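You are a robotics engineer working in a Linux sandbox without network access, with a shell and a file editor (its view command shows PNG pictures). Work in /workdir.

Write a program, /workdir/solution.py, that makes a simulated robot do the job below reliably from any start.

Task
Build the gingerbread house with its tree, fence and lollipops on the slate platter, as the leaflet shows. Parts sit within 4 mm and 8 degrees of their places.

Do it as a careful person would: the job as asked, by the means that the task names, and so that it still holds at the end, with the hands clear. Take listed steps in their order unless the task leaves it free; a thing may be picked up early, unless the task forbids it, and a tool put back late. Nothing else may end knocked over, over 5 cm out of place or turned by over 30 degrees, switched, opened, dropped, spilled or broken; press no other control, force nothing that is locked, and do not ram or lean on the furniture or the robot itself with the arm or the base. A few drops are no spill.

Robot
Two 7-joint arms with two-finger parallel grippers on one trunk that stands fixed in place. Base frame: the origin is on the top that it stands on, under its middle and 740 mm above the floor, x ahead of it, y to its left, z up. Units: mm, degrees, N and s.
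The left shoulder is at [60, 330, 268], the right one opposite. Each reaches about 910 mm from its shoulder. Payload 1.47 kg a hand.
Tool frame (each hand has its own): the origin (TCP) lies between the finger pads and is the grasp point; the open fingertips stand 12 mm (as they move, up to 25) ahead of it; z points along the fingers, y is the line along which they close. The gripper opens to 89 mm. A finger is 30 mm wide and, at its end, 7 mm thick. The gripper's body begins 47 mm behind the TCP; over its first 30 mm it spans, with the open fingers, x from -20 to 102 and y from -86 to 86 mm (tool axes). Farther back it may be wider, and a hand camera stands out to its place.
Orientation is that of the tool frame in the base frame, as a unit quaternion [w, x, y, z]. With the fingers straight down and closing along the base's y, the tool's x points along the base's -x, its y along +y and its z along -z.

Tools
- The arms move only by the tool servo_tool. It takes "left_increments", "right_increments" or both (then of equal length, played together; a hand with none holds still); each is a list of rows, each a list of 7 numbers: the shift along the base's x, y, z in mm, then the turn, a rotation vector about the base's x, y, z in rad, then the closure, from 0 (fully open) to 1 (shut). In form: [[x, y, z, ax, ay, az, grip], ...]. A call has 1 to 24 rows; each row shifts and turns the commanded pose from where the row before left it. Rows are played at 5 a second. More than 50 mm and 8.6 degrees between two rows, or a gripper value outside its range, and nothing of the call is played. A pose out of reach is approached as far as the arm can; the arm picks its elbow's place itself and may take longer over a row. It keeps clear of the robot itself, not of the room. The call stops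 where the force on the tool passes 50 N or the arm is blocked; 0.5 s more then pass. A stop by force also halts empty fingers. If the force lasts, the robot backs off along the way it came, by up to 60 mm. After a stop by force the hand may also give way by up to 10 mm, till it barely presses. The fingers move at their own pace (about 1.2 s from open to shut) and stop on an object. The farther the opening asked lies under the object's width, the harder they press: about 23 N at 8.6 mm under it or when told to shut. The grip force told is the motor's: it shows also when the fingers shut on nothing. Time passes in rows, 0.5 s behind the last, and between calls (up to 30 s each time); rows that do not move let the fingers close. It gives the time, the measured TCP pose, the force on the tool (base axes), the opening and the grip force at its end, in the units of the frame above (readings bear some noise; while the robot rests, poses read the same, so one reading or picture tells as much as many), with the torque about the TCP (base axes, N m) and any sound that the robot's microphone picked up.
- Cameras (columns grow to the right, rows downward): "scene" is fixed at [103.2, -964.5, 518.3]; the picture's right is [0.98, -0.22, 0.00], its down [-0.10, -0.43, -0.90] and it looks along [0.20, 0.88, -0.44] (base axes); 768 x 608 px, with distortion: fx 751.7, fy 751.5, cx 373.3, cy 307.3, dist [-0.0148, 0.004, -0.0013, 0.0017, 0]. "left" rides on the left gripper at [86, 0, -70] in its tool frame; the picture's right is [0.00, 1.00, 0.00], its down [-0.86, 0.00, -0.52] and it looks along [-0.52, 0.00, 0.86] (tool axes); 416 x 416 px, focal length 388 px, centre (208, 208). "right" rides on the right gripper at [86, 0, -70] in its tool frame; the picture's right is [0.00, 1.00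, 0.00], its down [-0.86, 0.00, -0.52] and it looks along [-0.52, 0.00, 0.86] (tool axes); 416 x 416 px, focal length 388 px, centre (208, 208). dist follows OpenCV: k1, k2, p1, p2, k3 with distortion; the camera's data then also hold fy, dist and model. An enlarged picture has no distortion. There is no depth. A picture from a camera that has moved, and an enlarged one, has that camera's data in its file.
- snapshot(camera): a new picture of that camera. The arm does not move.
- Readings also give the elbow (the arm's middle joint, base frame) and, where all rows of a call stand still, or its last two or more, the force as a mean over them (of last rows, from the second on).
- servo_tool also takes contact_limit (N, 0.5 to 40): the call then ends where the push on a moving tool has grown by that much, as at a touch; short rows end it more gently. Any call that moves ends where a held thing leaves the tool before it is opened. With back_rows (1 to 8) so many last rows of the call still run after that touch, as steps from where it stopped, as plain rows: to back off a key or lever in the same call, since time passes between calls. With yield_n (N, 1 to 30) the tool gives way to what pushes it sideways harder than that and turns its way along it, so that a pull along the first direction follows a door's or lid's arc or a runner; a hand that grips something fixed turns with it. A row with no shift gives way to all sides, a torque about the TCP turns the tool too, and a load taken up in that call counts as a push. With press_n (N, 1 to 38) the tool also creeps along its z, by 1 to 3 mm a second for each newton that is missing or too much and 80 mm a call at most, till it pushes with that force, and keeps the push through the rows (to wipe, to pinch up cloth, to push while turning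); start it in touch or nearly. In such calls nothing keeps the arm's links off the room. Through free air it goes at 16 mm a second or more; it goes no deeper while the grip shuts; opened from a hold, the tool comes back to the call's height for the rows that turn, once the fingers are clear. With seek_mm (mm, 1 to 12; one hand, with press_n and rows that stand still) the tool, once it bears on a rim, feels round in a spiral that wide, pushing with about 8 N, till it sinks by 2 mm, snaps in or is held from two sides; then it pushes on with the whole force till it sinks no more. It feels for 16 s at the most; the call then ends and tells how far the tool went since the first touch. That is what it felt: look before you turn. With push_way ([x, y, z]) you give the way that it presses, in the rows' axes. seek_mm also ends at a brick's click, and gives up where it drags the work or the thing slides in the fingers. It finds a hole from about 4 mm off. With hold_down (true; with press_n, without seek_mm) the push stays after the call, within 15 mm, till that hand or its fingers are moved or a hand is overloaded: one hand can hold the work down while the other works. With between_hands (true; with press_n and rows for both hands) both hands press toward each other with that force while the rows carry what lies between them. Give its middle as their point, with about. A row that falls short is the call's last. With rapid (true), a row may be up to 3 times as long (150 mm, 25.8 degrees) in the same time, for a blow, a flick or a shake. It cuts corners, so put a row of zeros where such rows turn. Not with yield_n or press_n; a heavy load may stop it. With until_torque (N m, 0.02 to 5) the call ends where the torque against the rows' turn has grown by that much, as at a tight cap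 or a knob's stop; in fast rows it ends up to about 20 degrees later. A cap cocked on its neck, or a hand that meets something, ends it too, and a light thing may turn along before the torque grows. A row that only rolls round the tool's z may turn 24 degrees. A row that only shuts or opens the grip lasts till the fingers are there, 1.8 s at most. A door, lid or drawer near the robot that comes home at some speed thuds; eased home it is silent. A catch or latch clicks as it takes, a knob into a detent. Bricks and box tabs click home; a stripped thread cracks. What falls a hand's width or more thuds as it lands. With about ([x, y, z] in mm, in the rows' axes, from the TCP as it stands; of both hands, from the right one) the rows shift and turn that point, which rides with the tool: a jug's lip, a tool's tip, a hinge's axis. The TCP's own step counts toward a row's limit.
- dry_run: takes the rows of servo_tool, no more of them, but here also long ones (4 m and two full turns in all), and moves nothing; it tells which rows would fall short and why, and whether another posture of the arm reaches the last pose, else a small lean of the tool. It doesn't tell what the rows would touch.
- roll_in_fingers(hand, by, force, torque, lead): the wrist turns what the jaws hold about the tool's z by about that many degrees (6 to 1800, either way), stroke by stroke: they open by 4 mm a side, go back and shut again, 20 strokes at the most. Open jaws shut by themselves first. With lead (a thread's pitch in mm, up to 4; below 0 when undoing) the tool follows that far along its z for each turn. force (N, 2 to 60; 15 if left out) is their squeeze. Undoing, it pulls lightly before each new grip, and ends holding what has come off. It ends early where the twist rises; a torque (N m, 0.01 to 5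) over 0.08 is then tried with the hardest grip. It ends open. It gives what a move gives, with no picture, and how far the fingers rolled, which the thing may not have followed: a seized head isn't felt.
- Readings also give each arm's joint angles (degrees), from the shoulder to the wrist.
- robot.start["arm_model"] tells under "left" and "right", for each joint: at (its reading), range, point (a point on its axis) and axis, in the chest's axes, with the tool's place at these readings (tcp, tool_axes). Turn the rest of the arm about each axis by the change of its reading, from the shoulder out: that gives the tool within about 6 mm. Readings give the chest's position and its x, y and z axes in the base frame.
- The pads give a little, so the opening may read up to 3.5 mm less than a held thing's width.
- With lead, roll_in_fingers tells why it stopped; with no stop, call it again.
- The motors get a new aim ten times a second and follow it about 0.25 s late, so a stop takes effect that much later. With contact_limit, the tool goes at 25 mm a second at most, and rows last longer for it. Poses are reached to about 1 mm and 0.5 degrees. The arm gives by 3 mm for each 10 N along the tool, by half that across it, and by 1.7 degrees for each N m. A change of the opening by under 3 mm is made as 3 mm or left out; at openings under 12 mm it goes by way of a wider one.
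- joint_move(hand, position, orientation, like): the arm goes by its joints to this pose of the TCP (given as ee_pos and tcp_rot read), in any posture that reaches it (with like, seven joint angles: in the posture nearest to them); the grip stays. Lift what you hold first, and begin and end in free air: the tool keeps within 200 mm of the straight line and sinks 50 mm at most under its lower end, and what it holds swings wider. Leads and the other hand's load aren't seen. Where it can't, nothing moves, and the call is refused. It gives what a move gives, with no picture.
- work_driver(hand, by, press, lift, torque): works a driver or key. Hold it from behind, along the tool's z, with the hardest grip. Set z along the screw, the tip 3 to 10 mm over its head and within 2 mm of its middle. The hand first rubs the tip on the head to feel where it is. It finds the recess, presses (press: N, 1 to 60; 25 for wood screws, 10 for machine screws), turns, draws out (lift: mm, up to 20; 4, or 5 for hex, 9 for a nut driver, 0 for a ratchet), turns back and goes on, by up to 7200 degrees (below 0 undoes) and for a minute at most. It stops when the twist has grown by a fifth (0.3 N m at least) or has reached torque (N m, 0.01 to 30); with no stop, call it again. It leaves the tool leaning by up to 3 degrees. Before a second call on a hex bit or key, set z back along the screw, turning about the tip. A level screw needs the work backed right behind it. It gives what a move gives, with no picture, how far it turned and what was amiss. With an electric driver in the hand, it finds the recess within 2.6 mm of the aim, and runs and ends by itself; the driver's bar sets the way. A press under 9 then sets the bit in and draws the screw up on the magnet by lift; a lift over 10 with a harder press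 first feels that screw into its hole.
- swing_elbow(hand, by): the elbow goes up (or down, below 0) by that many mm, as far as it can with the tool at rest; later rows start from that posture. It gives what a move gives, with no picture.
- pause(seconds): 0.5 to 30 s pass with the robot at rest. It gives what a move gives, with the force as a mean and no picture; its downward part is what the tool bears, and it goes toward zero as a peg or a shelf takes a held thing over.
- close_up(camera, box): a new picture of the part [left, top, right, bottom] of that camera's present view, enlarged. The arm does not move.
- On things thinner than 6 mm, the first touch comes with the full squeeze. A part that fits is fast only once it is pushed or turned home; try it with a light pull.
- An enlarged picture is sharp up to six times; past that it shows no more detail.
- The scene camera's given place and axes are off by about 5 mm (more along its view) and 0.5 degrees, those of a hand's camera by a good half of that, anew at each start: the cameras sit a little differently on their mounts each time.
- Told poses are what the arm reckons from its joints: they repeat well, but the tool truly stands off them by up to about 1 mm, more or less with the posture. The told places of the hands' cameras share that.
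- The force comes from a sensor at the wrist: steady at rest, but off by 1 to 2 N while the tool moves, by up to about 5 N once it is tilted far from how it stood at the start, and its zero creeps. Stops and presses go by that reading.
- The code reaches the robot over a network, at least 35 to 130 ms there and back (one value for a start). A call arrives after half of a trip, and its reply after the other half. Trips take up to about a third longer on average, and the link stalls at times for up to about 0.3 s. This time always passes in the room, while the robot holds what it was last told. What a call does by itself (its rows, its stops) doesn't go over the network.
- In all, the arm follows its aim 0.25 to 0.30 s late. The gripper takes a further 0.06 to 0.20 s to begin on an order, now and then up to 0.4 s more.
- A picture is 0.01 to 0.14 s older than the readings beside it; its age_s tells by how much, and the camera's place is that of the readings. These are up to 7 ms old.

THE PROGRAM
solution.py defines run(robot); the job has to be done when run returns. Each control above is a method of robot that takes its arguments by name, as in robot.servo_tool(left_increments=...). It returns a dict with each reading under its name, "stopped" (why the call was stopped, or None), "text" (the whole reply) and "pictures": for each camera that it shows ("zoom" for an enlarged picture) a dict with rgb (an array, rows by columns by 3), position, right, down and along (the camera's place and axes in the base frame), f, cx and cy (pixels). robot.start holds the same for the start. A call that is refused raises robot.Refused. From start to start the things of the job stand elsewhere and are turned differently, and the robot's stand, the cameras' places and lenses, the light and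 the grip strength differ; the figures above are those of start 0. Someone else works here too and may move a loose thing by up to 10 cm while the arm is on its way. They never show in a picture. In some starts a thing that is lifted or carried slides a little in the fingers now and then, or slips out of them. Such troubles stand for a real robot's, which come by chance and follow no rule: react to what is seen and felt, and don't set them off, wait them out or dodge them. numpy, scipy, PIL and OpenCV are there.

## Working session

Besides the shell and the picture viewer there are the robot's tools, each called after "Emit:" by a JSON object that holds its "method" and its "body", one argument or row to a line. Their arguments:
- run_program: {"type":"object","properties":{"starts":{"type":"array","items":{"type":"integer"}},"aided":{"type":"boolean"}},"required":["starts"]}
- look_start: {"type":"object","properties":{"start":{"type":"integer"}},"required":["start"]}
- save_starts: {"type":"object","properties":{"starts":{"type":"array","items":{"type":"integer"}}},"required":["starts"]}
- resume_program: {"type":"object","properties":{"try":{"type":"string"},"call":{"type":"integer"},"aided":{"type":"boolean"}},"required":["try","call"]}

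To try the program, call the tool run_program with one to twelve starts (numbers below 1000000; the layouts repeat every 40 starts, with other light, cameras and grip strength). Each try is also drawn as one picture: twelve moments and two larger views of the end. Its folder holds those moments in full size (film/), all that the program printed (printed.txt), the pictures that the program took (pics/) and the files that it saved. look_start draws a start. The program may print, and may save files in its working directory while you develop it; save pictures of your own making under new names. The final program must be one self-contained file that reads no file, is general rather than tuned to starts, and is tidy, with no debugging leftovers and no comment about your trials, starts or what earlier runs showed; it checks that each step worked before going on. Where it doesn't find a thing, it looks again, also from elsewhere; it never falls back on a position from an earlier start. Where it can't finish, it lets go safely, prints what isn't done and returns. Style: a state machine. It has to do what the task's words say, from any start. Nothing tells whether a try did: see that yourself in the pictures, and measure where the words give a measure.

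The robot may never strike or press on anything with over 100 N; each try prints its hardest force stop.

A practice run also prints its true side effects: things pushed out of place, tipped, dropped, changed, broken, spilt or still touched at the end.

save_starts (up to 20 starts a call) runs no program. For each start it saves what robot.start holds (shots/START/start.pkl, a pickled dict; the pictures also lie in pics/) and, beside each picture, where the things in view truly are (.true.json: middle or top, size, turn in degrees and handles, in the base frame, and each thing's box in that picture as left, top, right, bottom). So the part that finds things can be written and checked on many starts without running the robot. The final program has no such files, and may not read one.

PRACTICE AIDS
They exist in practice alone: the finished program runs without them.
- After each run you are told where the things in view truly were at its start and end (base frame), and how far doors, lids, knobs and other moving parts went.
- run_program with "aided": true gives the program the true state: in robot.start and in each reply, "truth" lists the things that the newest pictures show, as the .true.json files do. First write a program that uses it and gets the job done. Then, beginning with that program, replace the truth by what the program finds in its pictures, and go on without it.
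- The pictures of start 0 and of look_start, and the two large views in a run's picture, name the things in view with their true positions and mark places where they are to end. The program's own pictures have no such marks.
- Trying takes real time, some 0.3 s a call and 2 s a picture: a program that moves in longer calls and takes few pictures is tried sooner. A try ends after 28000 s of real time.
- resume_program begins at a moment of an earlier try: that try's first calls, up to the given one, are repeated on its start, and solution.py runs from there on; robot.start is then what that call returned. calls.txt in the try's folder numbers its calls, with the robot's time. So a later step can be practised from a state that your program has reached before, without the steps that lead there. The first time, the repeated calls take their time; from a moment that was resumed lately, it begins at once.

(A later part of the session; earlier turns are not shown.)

Emit:
{"method": "run_program", "body": {
  "starts": [4,10,1,2],
  "aided": true
}}

```text
start 4: the program ran to its end; ended at 3060 s after 1647 calls; force stops 0; side effects: none; picture: runs/025_start4/film.png
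truly, at the start (base frame, mm): slate platter middle [370.0, -110.0, 12.0], turned -90.0 degrees; gingerbread side wall middle [331.0, 145.0, 36.0], turned -105.0 degrees; gingerbread side wall middle [368.0, 136.0, 36.0], turned -105.0 degrees; gingerbread door gable middle [405.0, 126.0, 52.0], turned -105.0 degrees; gingerbread back gable middle [441.0, 116.0, 52.0], turned -105.0 degrees; gingerbread roof panel middle [186.0, -233.0, 11.0], turned 122.0 degrees; striped candy stick middle [243.0, -73.0, 12.0], turned -9.0 degrees; forked tree biscuit middle [424.0, -332.0, 37.0], turned -90.0 degrees; pointed tree biscuit middle [462.0, -332.0, 45.0], turned -90.0 degrees; fence biscuit middle [386.0, -332.0, 26.0], turned -90.0 degrees; orange lollipop middle [314.0, -418.0, 6.0], turned 22.0 degrees; orange lollipop middle [474.0, -234.0, 6.0], turned -127.0 degrees; gingerbread leaflet middle [628.0, -65.0, 133.0], turned -90.0 degrees; wall biscuit holder middle [386.0, 131.0, 9.0], turned -105.0 degrees; garden biscuit holder middle [405.0, -332.0, 12.0], turned -90.0 degrees; stick rest middle [243.0, -73.0, 6.0], turned -99.0 degrees
truly, at the end (base frame, mm): slate platter middle [370.0, -110.0, 12.0], turned -90.0 degrees; gingerbread side wall middle [388.0, -101.0, 40.0], turned 179.0 degrees; gingerbread side wall middle [388.0, -29.0, 40.0], turned 180.0 degrees; gingerbread door gable middle [352.0, -65.0, 56.0], turned -90.0 degrees; gingerbread back gable middle [423.0, -65.0, 56.0], turned -90.0 degrees; gingerbread roof panel middle [387.0, -34.0, 90.0], turned -90.0 degrees; gingerbread roof panel middle [388.0, -97.0, 90.0], turned -90.0 degrees; striped candy stick middle [388.0, -65.0, 107.0], turned -90.0 degrees; forked tree biscuit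 middle [405.0, -188.0, 41.0], turned -89.0 degrees; pointed tree biscuit middle [404.0, -188.0, 49.0], turned 1.0 degrees; fence biscuit middle [318.0, -185.0, 30.0], turned -89.0 degrees; orange lollipop middle [305.0, -22.0, 38.0], turned 22.0 degrees; orange lollipop middle [166.0, 78.0, 6.0], turned 97.0 degrees; green biscuit cutter middle [380.0, 330.0, 16.0], turned 25.0 degrees; stoneware crock middle [360.0, 465.0, 22.0], turned -90.0 degrees; purple biscuit cutter middle [260.0, 350.0, 16.0], turned -90.0 degrees
pointed tree: the part did not go home
pointed tree: the part did not go home
left lollipop: the part does not sit right
left lollipop: the part does not sit right
left lollipop: the part does not sit right
right lollipop: the part does not sit right
right lollipop: the part does not line up with its place
right lollipop: the part or the platter is not seen as expected
right lollipop: the part or the platter is not seen as expected
right lollipop: the part does not sit right
right lollipop: the part or the platter is not seen as expected
right lollipop: the part is no longer in its place
right lollipop: the part does not sit right
right lollipop: the part or the platter is not seen as expected
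left lollipop: the part or the platter is not seen as expected
left lollipop: the part or the platter is not seen as expected
left lollipop: the part or the platter is not seen as expected
left lollipop: the part does not sit right
left lollipop: the part does not sit right
left lollipop: the part or the platter is not seen as expected
left lollipop: the part does not sit right
Not done: left lollipop, right lollipop.

start 10: the program ran to its end; ended at 963 s after 372 calls; force stops 0; side effects: none; picture: runs/025_start10/film.png
truly, at the start (base frame, mm): slate platter middle [415.0, -314.0, 12.0], turned -96.0 degrees; gingerbread side wall middle [383.0, -75.0, 36.0], turned -89.0 degrees; gingerbread side wall middle [421.0, -74.0, 36.0], turned -89.0 degrees; gingerbread door gable middle [459.0, -74.0, 52.0], turned -89.0 degrees; gingerbread back gable middle [497.0, -73.0, 52.0], turned -89.0 degrees; gingerbread roof panel middle [282.0, -70.0, 11.0], turned -177.0 degrees; gingerbread roof panel middle [76.0, -531.0, 11.0], turned -15.0 degrees; striped candy stick middle [214.0, -252.0, 12.0], turned 5.0 degrees; forked tree biscuit middle [453.0, -534.0, 37.0], turned -93.0 degrees; pointed tree biscuit middle [491.0, -536.0, 45.0], turned -93.0 degrees; fence biscuit middle [415.0, -532.0, 26.0], turned -93.0 degrees; orange lollipop middle [266.0, -199.0, 6.0], turned 139.0 degrees; orange lollipop middle [241.0, -366.0, 6.0], turned 13.0 degrees; wall biscuit holder middle [440.0, -74.0, 9.0], turned -89.0 degrees; garden biscuit holder middle [434.0, -533.0, 12.0], turned -93.0 degrees; green biscuit cutter middle [380.0, 130.0, 16.0], turned 25.0 degrees
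truly, at the end (base frame, mm): slate platter middle [415.0, -314.0, 12.0], turned -96.0 degrees; gingerbread side wall middle [434.0, -307.0, 40.0], turned -6.0 degrees; gingerbread side wall middle [443.0, -236.0, 40.0], turned 174.0 degrees; gingerbread door gable middle [403.0, -269.0, 56.0], turned -97.0 degrees; gingerbread back gable middle [474.0, -276.0, 56.0], turned -97.0 degrees; gingerbread roof panel middle [442.0, -241.0, 90.0], turned 84.0 degrees; gingerbread roof panel middle [148.0, -545.0, 11.0], turned 3.0 degrees; striped candy stick middle [214.0, -252.0, 12.0], turned 5.0 degrees; forked tree biscuit middle [453.0, -534.0, 37.0], turned -93.0 degrees; pointed tree biscuit middle [491.0, -536.0, 45.0], turned -93.0 degrees; fence biscuit middle [415.0, -532.0, 26.0], turned -93.0 degrees; orange lollipop middle [266.0, -199.0, 6.0], turned 139.0 degrees; orange lollipop middle [241.0, -366.0, 6.0], turned 13.0 degrees; teal biscuit cutter middle [390.0, 400.0, 16.0], turned 48.0 degrees; pink biscuit cutter middle [260.0, 375.0, 16.0], turned -67.0 degrees; yellow biscuit cutter middle [295.0, 460.0, 16.0], turned 2.0 degrees
right roof: the part has left the fingers
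right roof: no part is in sight and in reach
right roof: no part is in sight and in reach
right roof: no part is in sight and in reach
right roof: no part is in sight and in reach
right roof: no part is in sight and in reach
right roof: no part is in sight and in reach
right roof: no part is in sight and in reach
right roof: no part is in sight and in reach
right roof: no part is in sight and in reach
Not done: right roof, candy stick, forked tree, pointed tree, fence, left lollipop, right lollipop.

start 1: the program ran to its end; ended at 902 s after 535 calls; force stops 0; side effects: none; picture: runs/025_start1/film.png
truly, at the start (base frame, mm): slate platter middle [398.0, -120.0, 12.0], turned -90.0 degrees; gingerbread side wall middle [368.0, 96.0, 36.0], turned -75.0 degrees; gingerbread side wall middle [405.0, 106.0, 36.0], turned -75.0 degrees; gingerbread door gable middle [441.0, 116.0, 52.0], turned -75.0 degrees; gingerbread back gable middle [478.0, 126.0, 52.0], turned -75.0 degrees; gingerbread roof panel middle [116.0, 3.0, 11.0], turned 12.0 degrees; gingerbread roof panel middle [179.0, -320.0, 11.0], turned 151.0 degrees; striped candy stick middle [238.0, -160.0, 12.0], turned 7.0 degrees; forked tree biscuit middle [424.0, -332.0, 37.0], turned -90.0 degrees; pointed tree biscuit middle [462.0, -332.0, 45.0], turned -90.0 degrees; fence biscuit middle [386.0, -332.0, 26.0], turned -90.0 degrees; orange lollipop middle [395.0, -414.0, 10.0], turned -22.0 degrees; orange lollipop middle [268.0, -310.0, 6.0], turned -6.0 degrees; garden biscuit holder middle [405.0, -332.0, 12.0], turned -90.0 degrees; gingerbread leaflet middle [636.0, -93.0, 133.0], turned -92.0 degrees; wall biscuit holder middle [423.0, 111.0, 9.0], turned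 -75.0 degrees
truly, at the end (base frame, mm): slate platter middle [398.0, -120.0, 12.0], turned -90.0 degrees; gingerbread side wall middle [415.0, -111.0, 40.0], turned 180.0 degrees; gingerbread side wall middle [415.0, -40.0, 40.0], turned 180.0 degrees; gingerbread door gable middle [379.0, -75.0, 56.0], turned -90.0 degrees; gingerbread back gable middle [451.0, -75.0, 56.0], turned -90.0 degrees; gingerbread roof panel middle [414.0, -43.0, 90.0], turned -90.0 degrees; gingerbread roof panel middle [415.0, -107.0, 90.0], turned -90.0 degrees; striped candy stick middle [416.0, -75.0, 107.0], turned -90.0 degrees; forked tree biscuit middle [433.0, -198.0, 41.0], turned -91.0 degrees; pointed tree biscuit middle [433.0, -198.0, 49.0], turned 1.0 degrees; fence biscuit middle [347.0, -195.0, 30.0], turned -89.0 degrees; orange lollipop middle [333.0, -34.0, 38.0], turned 20.0 degrees; orange lollipop middle [332.0, -114.0, 38.0], turned 40.0 degrees; purple biscuit cutter middle [260.0, 350.0, 16.0], turned -90.0 degrees; red biscuit cutter middle [255.0, 465.0, 16.0], turned -44.0 degrees; wooden lid middle [495.0, 390.0, 18.0], turned -90.0 degrees
left lollipop: the part or the platter is not seen as expected
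The house is built.

start 2: the program ran to its end; ended at 1015 s after 506 calls; force stops 0; side effects: none; picture: runs/025_start2/film.png
truly, at the start (base frame, mm): slate platter middle [310.0, -47.0, 12.0], turned -91.0 degrees; gingerbread side wall middle [284.0, 198.0, 36.0], turned -90.0 degrees; gingerbread side wall middle [322.0, 198.0, 36.0], turned -90.0 degrees; gingerbread door gable middle [360.0, 198.0, 52.0], turned -90.0 degrees; gingerbread back gable middle [398.0, 199.0, 52.0], turned -90.0 degrees; gingerbread roof panel middle [178.0, 203.0, 11.0], turned 142.0 degrees; gingerbread roof panel middle [136.0, -223.0, 11.0], turned 92.0 degrees; striped candy stick middle [147.0, -97.0, 12.0], turned -11.0 degrees; forked tree biscuit middle [346.0, -286.0, 37.0], turned -94.0 degrees; pointed tree biscuit middle [384.0, -289.0, 45.0], turned -94.0 degrees; fence biscuit middle [308.0, -283.0, 26.0], turned -94.0 degrees; orange lollipop middle [135.0, 46.0, 6.0], turned -77.0 degrees; orange lollipop middle [423.0, -70.0, 6.0], turned 12.0 degrees; gingerbread leaflet middle [580.0, 20.0, 133.0], turned -92.0 degrees; wall biscuit holder middle [341.0, 198.0, 9.0], turned -90.0 degrees; garden biscuit holder middle [327.0, -285.0, 12.0], turned -94.0 degrees
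truly, at the end (base frame, mm): slate platter middle [310.0, -47.0, 12.0], turned -91.0 degrees; gingerbread side wall middle [328.0, -38.0, 40.0], turned 179.0 degrees; gingerbread side wall middle [321.0, 197.0, 36.0], turned -90.0 degrees; gingerbread door gable middle [347.0, 201.0, 51.0], turned -90.0 degrees; gingerbread back gable middle [361.0, 212.0, 50.0], turned -91.0 degrees; gingerbread roof panel middle [178.0, 203.0, 11.0], turned 142.0 degrees; gingerbread roof panel middle [136.0, -223.0, 11.0], turned 92.0 degrees; striped candy stick middle [147.0, -97.0, 12.0], turned -11.0 degrees; forked tree biscuit middle [346.0, -286.0, 37.0], turned -94.0 degrees; pointed tree biscuit middle [384.0, -289.0, 45.0], turned -94.0 degrees; fence biscuit middle [308.0, -283.0, 26.0], turned -94.0 degrees; orange lollipop middle [135.0, 46.0, 6.0], turned -77.0 degrees; orange lollipop middle [423.0, -70.0, 6.0], turned 12.0 degrees; green biscuit cutter middle [330.0, 380.0, 16.0], turned 25.0 degrees; wooden lid middle [445.0, 440.0, 18.0], turned -90.0 degrees; orange biscuit cutter middle [245.0, 320.0, 16.0], turned -21.0 degrees
right wall: the part is not where it was
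left wall: the fingers did not get to the part
left wall: the fingers did not get to the part
left wall: the fingers did not get to the part
left wall: the fingers did not get to the part
left wall: the fingers did not get to the part
left wall: the fingers did not get to the part
left wall: the fingers did not get to the part
left wall: the fingers did not get to the part
left wall: the fingers did not get to the part
left wall: the fingers did not get to the part
Not done: left wall, back gable, door gable, left roof, right roof, candy stick, forked tree, pointed tree, fence, left lollipop, right lollipop.
```

```bash
cd /workdir; ls; wc -l dev/src/*.py dev/x/*.py; ls runs | tail -20
```

```text
__pycache__
dev
pics
runs
shots
solution.py
start0
   100 dev/src/01_geom.py
   247 dev/src/02_parts.py
   195 dev/src/03_arm.py
   166 dev/src/04_scene.py
   121 dev/src/05_rig.py
    90 dev/src/06_view.py
   233 dev/src/07_fit.py
   246 dev/src/08_find.py
   262 dev/src/09_plan.py
   211 dev/src/10_stock.py
   332 dev/src/11_machine.py
   140 dev/x/aided.py
    43 dev/x/common.py
    79 dev/x/dev.py
    21 dev/x/exp1.py
    34 dev/x/exp2.py
    36 dev/x/exp3.py
    22 dev/x/exp4.py
    17 dev/x/exp5.py
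    23 dev/x/exp6.py
    45 dev/x/survey.py
    36 dev/x/truth.py
    31 dev/x/viz.py
  2730 total
012_start10
013_start10
014_start10
015_start10
016_start10
017_start10
018_start10
019_start0
019_start10
019_start3
019_start4
020_start10
021_start10
022_start0
023_start0
024_start0
025_start1
025_start10
025_start2
025_start4
```

```bash
cd /workdir/dev; cat src/01_geom.py src/02_parts.py
```

```text
"""Builds the gingerbread house, tree, fence and lollipops on the slate platter.

Every thing has a solid model. The models are fitted to the hand cameras' pictures to learn
where things are, and they keep the arms clear of those things. A state machine takes the
parts in the leaflet's order: find, pick, carry, line up, insert, check.
Lengths are in mm, angles in degrees, poses are 4 x 4 matrices in the base frame.
"""
import collections
import itertools

import cv2
import numpy as np
from scipy.spatial.transform import Rotation

# ----------------------------------------------------------------------------- geometry

X, Y, Z = np.eye(3)


def unit(v):
    v = np.asarray(v, float)
    return v / np.maximum(np.linalg.norm(v, axis=-1, keepdims=True), 1e-9)


def dot(a, b):
    return (a * b).sum(-1)


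def frame(rotation=np.eye(3), origin=(0, 0, 0)):
    pose = np.eye(4)
    pose[:3, :3] = rotation
    pose[:3, 3] = origin
    return pose


def shift(x=0.0, y=0.0, z=0.0):
    return frame(origin=(x, y, z))


def turn(axis, degrees):
    return frame(Rotation.from_rotvec(np.radians(degrees) * unit(axis)).as_matrix())


def inverse(pose):
    return frame(pose[:3, :3].T, -pose[:3, :3].T @ pose[:3, 3])


def apply(pose, points):
    return np.asarray(points, float) @ pose[:3, :3].T + pose[:3, 3]


def moved(pose, by):
    return frame(pose[:3, :3], pose[:3, 3] + by)


def rotation_vector(start, end):
    return Rotation.from_matrix(end[:3, :3] @ start[:3, :3].T).as_rotvec()


def gap(a, b):
    """Distance and angle between two poses."""
    return np.linalg.norm(a[:3, 3] - b[:3, 3]), np.degrees(np.linalg.norm(rotation_vector(a, b)))


def blend(start, end, share):
    rotation = Rotation.from_rotvec(share * rotation_vector(start, end)).as_matrix()
    return frame(rotation @ start[:3, :3], (1 - share) * start[:3, 3] + share * end[:3, 3])


def angle_between(a, b):
    return np.degrees(np.arccos(np.clip(dot(unit(a), unit(b)), -1, 1)))


def angle_about(axis, a, b):
    """The turn about an axis, in radians, that brings direction a nearest to b."""
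    return np.arctan2(dot(axis, np.cross(a, b)), dot(a, b) - dot(axis, a) * dot(axis, b))


def spin(axis, radians):
    """Rotation matrices about one axis, one for each angle."""
    k = np.cross(np.eye(3), axis)
    a = np.asarray(radians)[..., None, None]
    return np.eye(3) + np.sin(a) * k + (1 - np.cos(a)) * (k @ k)


def heading(degrees):
    return np.array([np.cos(np.radians(degrees)), np.sin(np.radians(degrees)), 0.0])


def bearing(v):
    return np.degrees(np.arctan2(v[1], v[0]))


def z_along(direction, origin):
    """A pose whose z is the direction and whose y is level."""
    z = unit(direction)
    y = unit(np.cross(Z, z)) if abs(z[2]) < 0.99999 else Y
    return frame(np.column_stack([np.cross(y, z), y, z]), origin)


# ----------------------------------------------------------------------------- solids
# A solid gives distance(points), negative inside, and its edges. An edge sample is a row of
# centre, tangent, mean normal, cosine of the normals' spread and the radius it is rounded by.


def edge(centre, tangent, normal, spread, radius):
    return [*centre, *unit(tangent), *unit(normal), np.cos(np.radians(spread)), radius]


def along_line(a, b, step):
    count = max(1, int(round(np.linalg.norm(b - a) / step)))
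    return [a + (b - a) * (i + 0.5) / count for i in range(count)]


class Block:
    """A box with rounded edges; a ball or a rod where the rounding takes up its size."""

    def __init__(self, centre, size, radius=0.0, colour=None):
        self.centre, self.radius, self.colour = np.array(centre, float), radius, colour
        self.core = np.maximum(np.array(size) / 2 - radius, 0)
        self.bounds = [self.centre - self.core - radius, self.centre + self.core + radius]

    def distance(self, points):
        d = np.abs(points - self.centre) - self.core
        return np.linalg.norm(np.maximum(d, 0), axis=-1) + np.minimum(d.max(-1), 0) - self.radius

    def edges(self):
        rows = []
        for i in np.flatnonzero(self.core > 0.5):
            t, u, v = np.roll(np.eye(3), -i, axis=0)
            for su, sv in itertools.product((-1, 1), repeat=2):
                middle = self.centre + self.core * (su * u + sv * v)
                for c in along_line(middle - self.core * t, middle + self.core * t, 2.5):
                    rows.append(edge(c, t, su * u + sv * v, 45, self.radius))
        if not self.core.any():
            for t in np.random.default_rng(0).normal(size=(30, 3)):
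                rows.append(edge(self.centre, t, Z, 180, self.radius))
        return rows


class Turned:
    """A solid of revolution about z, given by (height, radius) pairs from below."""

    def __init__(self, profile, colour=None, place=np.eye(4)):
        self.heights, self.radii = np.array(profile, float).T
        self.colour, self.place = colour, place
        sides = (-self.radii.max(), self.radii.max())
        self.bounds = apply(place, list(itertools.product(sides, sides, self.heights)))

    def distance(self, points):
        p = apply(inverse(self.place), points)
        across = np.hypot(p[..., 0], p[..., 1]) - np.interp(p[..., 2], self.heights, self.radii)
        up = np.maximum(self.heights[0] - p[..., 2], p[..., 2] - self.heights[-1])
        inside = np.minimum(np.maximum(across, up), 0)
        return np.hypot(np.maximum(across, 0), np.maximum(up, 0)) + inside

    def edges(self):
        rows = []
        turning = self.place[:3, :3]
        for c in along_line(self.heights[0] * Z, self.heights[-1] * Z, 2.0):
            radius = np.interp(c[2], self.heights, self.radii)
            rows.append(edge(apply(self.place, c), turning @ Z, Z, 180, radius))
        slopes = [-90, *np.degrees(np.arctan2(-np.diff(self.radii), np.diff(self.heights))), 90]
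        for height, radius, below, above in zip(self.heights, self.radii, slopes, slopes[1:]):
            slope = np.radians(below + above) / 2
            for out in map(heading, range(0, 360, 40 if radius < 4 else 20)):
                rows.append(edge(apply(self.place, radius * out + height * Z), turning @ np.cross(Z, out),
                                 turning @ (out * np.cos(slope) + Z * np.sin(slope)), (above - below) / 2, 0))
        return rows


class Biscuit:
    """A flat shape in the x-z plane, given by the half of its outline on the +x side."""

    HALF_THICKNESS, BEVEL, CELL, BORDER = 3.0, 0.7, 0.25, 12.0
    colour = "biscuit"

    def __init__(self, half):
        self.outline = np.array(half + [(-x, z) for x, z in half[::-1] if x > 0], float)
        self.bounds = [(x, y, z) for x, z in self.outline for y in (-self.HALF_THICKNESS, self.HALF_THICKNESS)]
        self.low = self.outline.min(0) - self.BORDER
        self.high = self.outline.max(0) + self.BORDER
        columns, rows = np.round((self.high - self.low) / self.CELL).astype(int) + 1
        inside = np.zeros((rows, columns), np.uint8)
        cv2.fillPoly(inside, [np.round((self.outline - self.low) / self.CELL).astype(np.int32)], 1)
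        self.field = self.CELL * (cv2.distanceTransform(1 - inside, cv2.DIST_L2, 5)
                                  - cv2.distanceTransform(inside, cv2.DIST_L2, 5))

    def flat_distance(self, xz):
        near = np.clip(xz, self.low, self.high)
        cell = ((near - self.low) / self.CELL + 0.5).astype(int)
        beyond = xz - near
        return self.field[cell[..., 1], cell[..., 0]] + np.hypot(beyond[..., 0], beyond[..., 1])

    def distance(self, points):
        flat = self.flat_distance(points[..., ::2])
        off = np.abs(points[..., 1]) - self.HALF_THICKNESS
        inside = np.minimum(np.maximum(flat, off), 0)
        return np.hypot(np.maximum(flat, 0), np.maximum(off, 0)) + inside

    def edges(self):
        corners = np.insert(self.outline, 1, 0, axis=1)
        ways = unit(np.roll(corners, -1, axis=0) - corners)
        outs = np.cross(Y, ways)
        depth = self.HALF_THICKNESS - self.BEVEL
        rows = []
        for i, (a, t, out) in enumerate(zip(corners, ways, outs)):
            for c in along_line(a, corners[(i + 1) % len(corners)], 2.5):
                for side in (-Y, Y):
                    rows.append(edge(c - self.BEVEL * out + depth * side, t, out + side, 45, self.BEVEL))
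            if dot(ways[i - 1], out) > 0.1:
                middle, spread = unit(out + outs[i - 1]), angle_between(out, outs[i - 1]) / 2
                c = a - middle * self.BEVEL / np.cos(np.radians(min(spread, 60)))
                rows += [edge(c + y * Y, Y, middle, spread, self.BEVEL) for y in (-1.5, 0, 1.5)]
        return rows


class Model:
    """The solids of one thing in its own frame."""

    def __init__(self, *solids):
        self.solids = solids
        bounds = np.vstack([solid.bounds for solid in solids])
        self.low, self.high = bounds.min(0), bounds.max(0)
        self.edges = {}
        for solid in solids:
            if solid.colour:
                self.edges[solid.colour] = np.array([*self.edges.get(solid.colour, []), *solid.edges()])

    def distance(self, points):
        return np.min([solid.distance(points) for solid in self.solids], axis=0)

    def filling(self, colour, count):
        """Points spread through the solids of one colour."""
        points = np.random.default_rng(0).uniform(self.low, self.high, (12 * count, 3))
        inside = np.min([solid.distance(points) for solid in self.solids if solid.colour == colour], axis=0) < 0
        return points[inside][:count]

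    def spheres(self):
        """Spheres (x, y, z, radius) that trace the thing while it is carried."""
        rows = np.vstack(list(self.edges.values()))
        rows = rows[::max(1, len(rows) // 60)]
        return np.column_stack([rows[:, :3], rows[:, 10]])


# ----------------------------------------------------------------------------- the things

SLATE_TOP = 12.0
RACK_FLOOR = 8.0
RACK_PITCH = 38.0
ROOF_PITCH = 35.0
BALL_RADIUS = 9.5
STEM_LENGTH = 42.5
HOUSE = np.array([18.0, 45.0, SLATE_TOP])
TREE = np.array([35.0, -78.4, SLATE_TOP])
FENCE = np.array([-52.1, -75.2, SLATE_TOP])
MOUNDS = [np.array([-64.0, y, SLATE_TOP]) for y in (85.0, 5.0)]
MOUND_HEIGHT = 12.0


def icing():
    """The piped beads: a channel and two end stops for each biscuit that stands on the slate."""
    def bead(at, dx, dy, size_x, size_y):
        return Block(at + (dx, dy, 3.2), (size_x, size_y, 6.9), 3.0, "icing")

    beads = []
    for s in (-1, 1):
        for wall in (HOUSE + 36 * Y, HOUSE - 36 * Y):
            beads += [bead(wall, 0, 6.7 * s, 54.5, 6.9), bead(wall, 54.0 * s, 0, 6.9, 14.3)]
        beads += [bead(FENCE, 6.7 * s, 0, 6.9, 60.4), bead(FENCE, 0, 39.0 * s, 14.3, 6.9)]
        beads += [bead(TREE, 6.7 * s, y, 6.9, 16.1) for y in (-16, 16)]
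        beads.append(bead(TREE, 0, 32.0 * s, 14.3, 6.9))
    return beads


def rack(channels, *others):
    rails = [Block((RACK_PITCH * (1.5 - i) + 7 * s, 0, 12.5), (6, 114, 9)) for i in range(channels) for s in (-1, 1)]
    return Model(Block((0, 0, RACK_FLOOR / 2), (145, 124, RACK_FLOOR), 0.5, "wood"), *rails, *others)


GABLE = [(30.6, 0), (32.4, 4), (32.4, 29), (39.6, 29), (39.6, 4), (41.4, 0), (50, 0), (50, 37),
         (51.3, 42), (59.2, 53.3), (54.2, 56.9), (49.9, 52.3), (0, 87)]
BRANCHES = [(28, 0), (28, 8), (18, 24), (22.5, 24), (13, 43), (16.7, 43)]
STRIPES = [-50, *np.linspace(-44.55, 44.55, 12), 50]
GUMDROP = Turned([(3, 8), (13, 7.8), (18, 4.5)], "gumdrop", turn(X, -90))

MODELS = {
    "platter": Model(Block((0, 0, SLATE_TOP / 2), (170.6, 250.6, SLATE_TOP), 1.5, "slate"), *icing(),
                     *[Turned([(0, 11.2), (7, 10.5), (MOUND_HEIGHT, 7.5)], "icing", shift(*m)) for m in MOUNDS]),
    "wall rack": rack(4),
    "garden rack": rack(3, Block((-57, 0, 15.5), (20, 72, 15))),
    "stick rest": Model(Block((0, 0, 3), (80, 26, 6)), *[Block((x, 0, 6), (10, 26, 12)) for x in (-30, 30)]),
    "wall": Model(Biscuit([(50, 0), (50, 56), (41.4, 56), (39.6, 52), (39.6, 27), (32.4, 27), (32.4, 52),
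                           (30.6, 56)])),
    "door gable": Model(Biscuit([(6, 36.5), (11, 28.4), (11, 0)] + GABLE)),
    "back gable": Model(Biscuit(GABLE)),
    "forked tree": Model(Biscuit(BRANCHES + [(9.4, 58), (5.5, 58), (3.7, 54), (3.7, 29)])),
    "pointed tree": Model(Biscuit([(3.7, 31), (3.7, 4), (5.5, 0)] + BRANCHES + [(1.6, 74)])),
    "fence": Model(Biscuit([(35, 0), (35, 28), (28, 35), (21, 28), (14, 35), (7, 28), (0, 35)])),
    "roof": Model(Biscuit([(54, -29.5), (54, 29.5)]), GUMDROP),
    "candy stick": Model(*[Turned([(a, 6), (b, 6)], colour)
                           for a, b, colour in zip(STRIPES, STRIPES[1:], itertools.cycle(("white", "candy")))]),
    "lollipop": Model(Block((0, 0, 0), [2 * BALL_RADIUS] * 3, BALL_RADIUS, "candy"),
                      Turned([(-STEM_LENGTH, 1.0), (2 - STEM_LENGTH, 2.25), (-BALL_RADIUS, 2.25)], "white")),
    "leaflet": Model(Block((0, 0, 163), (2, 420, 326), 0.0, "paper")),
    "trunk": Model(Turned([(0, 48), (85, 48)]), Block((-28, 0, 97), (196, 52, 28)),
                   Turned([(0, 20), (900, 20)], None, shift(-10, 0, 105) @ turn(Y, -17))),
    "arm foot": Model(Turned([(0, 64), (12, 64)])),
    "finger": Model(Block((0, 3.6, -23), (31, 8, 47)), Block((0, 9, -36), (20, 10, 48))),
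}


def roof_place(side):
    """The roof panel on the left (1) or right (-1) slope, its eave near the gables' hooks."""
    return shift(*(HOUSE + 87 * Z)) @ turn(X, -side * ROOF_PITCH) @ shift(0, side * 31.0, 3) @ turn(X, 90)


ACROSS = turn(Z, 90)

# How the kit is packed: the biscuits of each rack, channel by channel.
PACKING = {"wall rack": ["back gable", "door gable", "wall", "wall"],
           "garden rack": ["pointed tree", "forked tree", "fence"]}
CHANNELS = [shift(RACK_PITCH * (1.5 - i), 0, RACK_FLOOR) @ ACROSS for i in range(4)]


class Step:
    """A step of the leaflet: a kind of part, its pose on the platter and the height it is let down from."""

    def __init__(self, name, kind, pose, height):
        self.name, self.kind, self.pose, self.height = name, kind, pose, height


STEPS = [
    Step("right wall", "wall", shift(*(HOUSE - 36 * Y)), 13),
    Step("left wall", "wall", shift(*(HOUSE + 36 * Y)), 13),
    Step("back gable", "back gable", shift(*(HOUSE + 36 * X)) @ ACROSS, 63),
    Step("door gable", "door gable", shift(*(HOUSE - 36 * X)) @ ACROSS, 63),
    Step("left roof", "roof", roof_place(1), 14),
    Step("right roof", "roof", roof_place(-1), 14),
    Step("candy stick", "candy stick", shift(*(HOUSE + 94.5 * Z)) @ turn(Y, 90), 14),
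    Step("forked tree", "forked tree", shift(*TREE) @ ACROSS, 13),
    Step("pointed tree", "pointed tree", shift(*TREE), 65),
    Step("fence", "fence", shift(*FENCE) @ ACROSS, 13),
    Step("left lollipop", "lollipop", shift(*(MOUNDS[0] + STEM_LENGTH * Z)), 19),
    Step("right lollipop", "lollipop", shift(*(MOUNDS[1] + STEM_LENGTH * Z)), 19),
]
KIT = collections.Counter(step.kind for step in STEPS)
```

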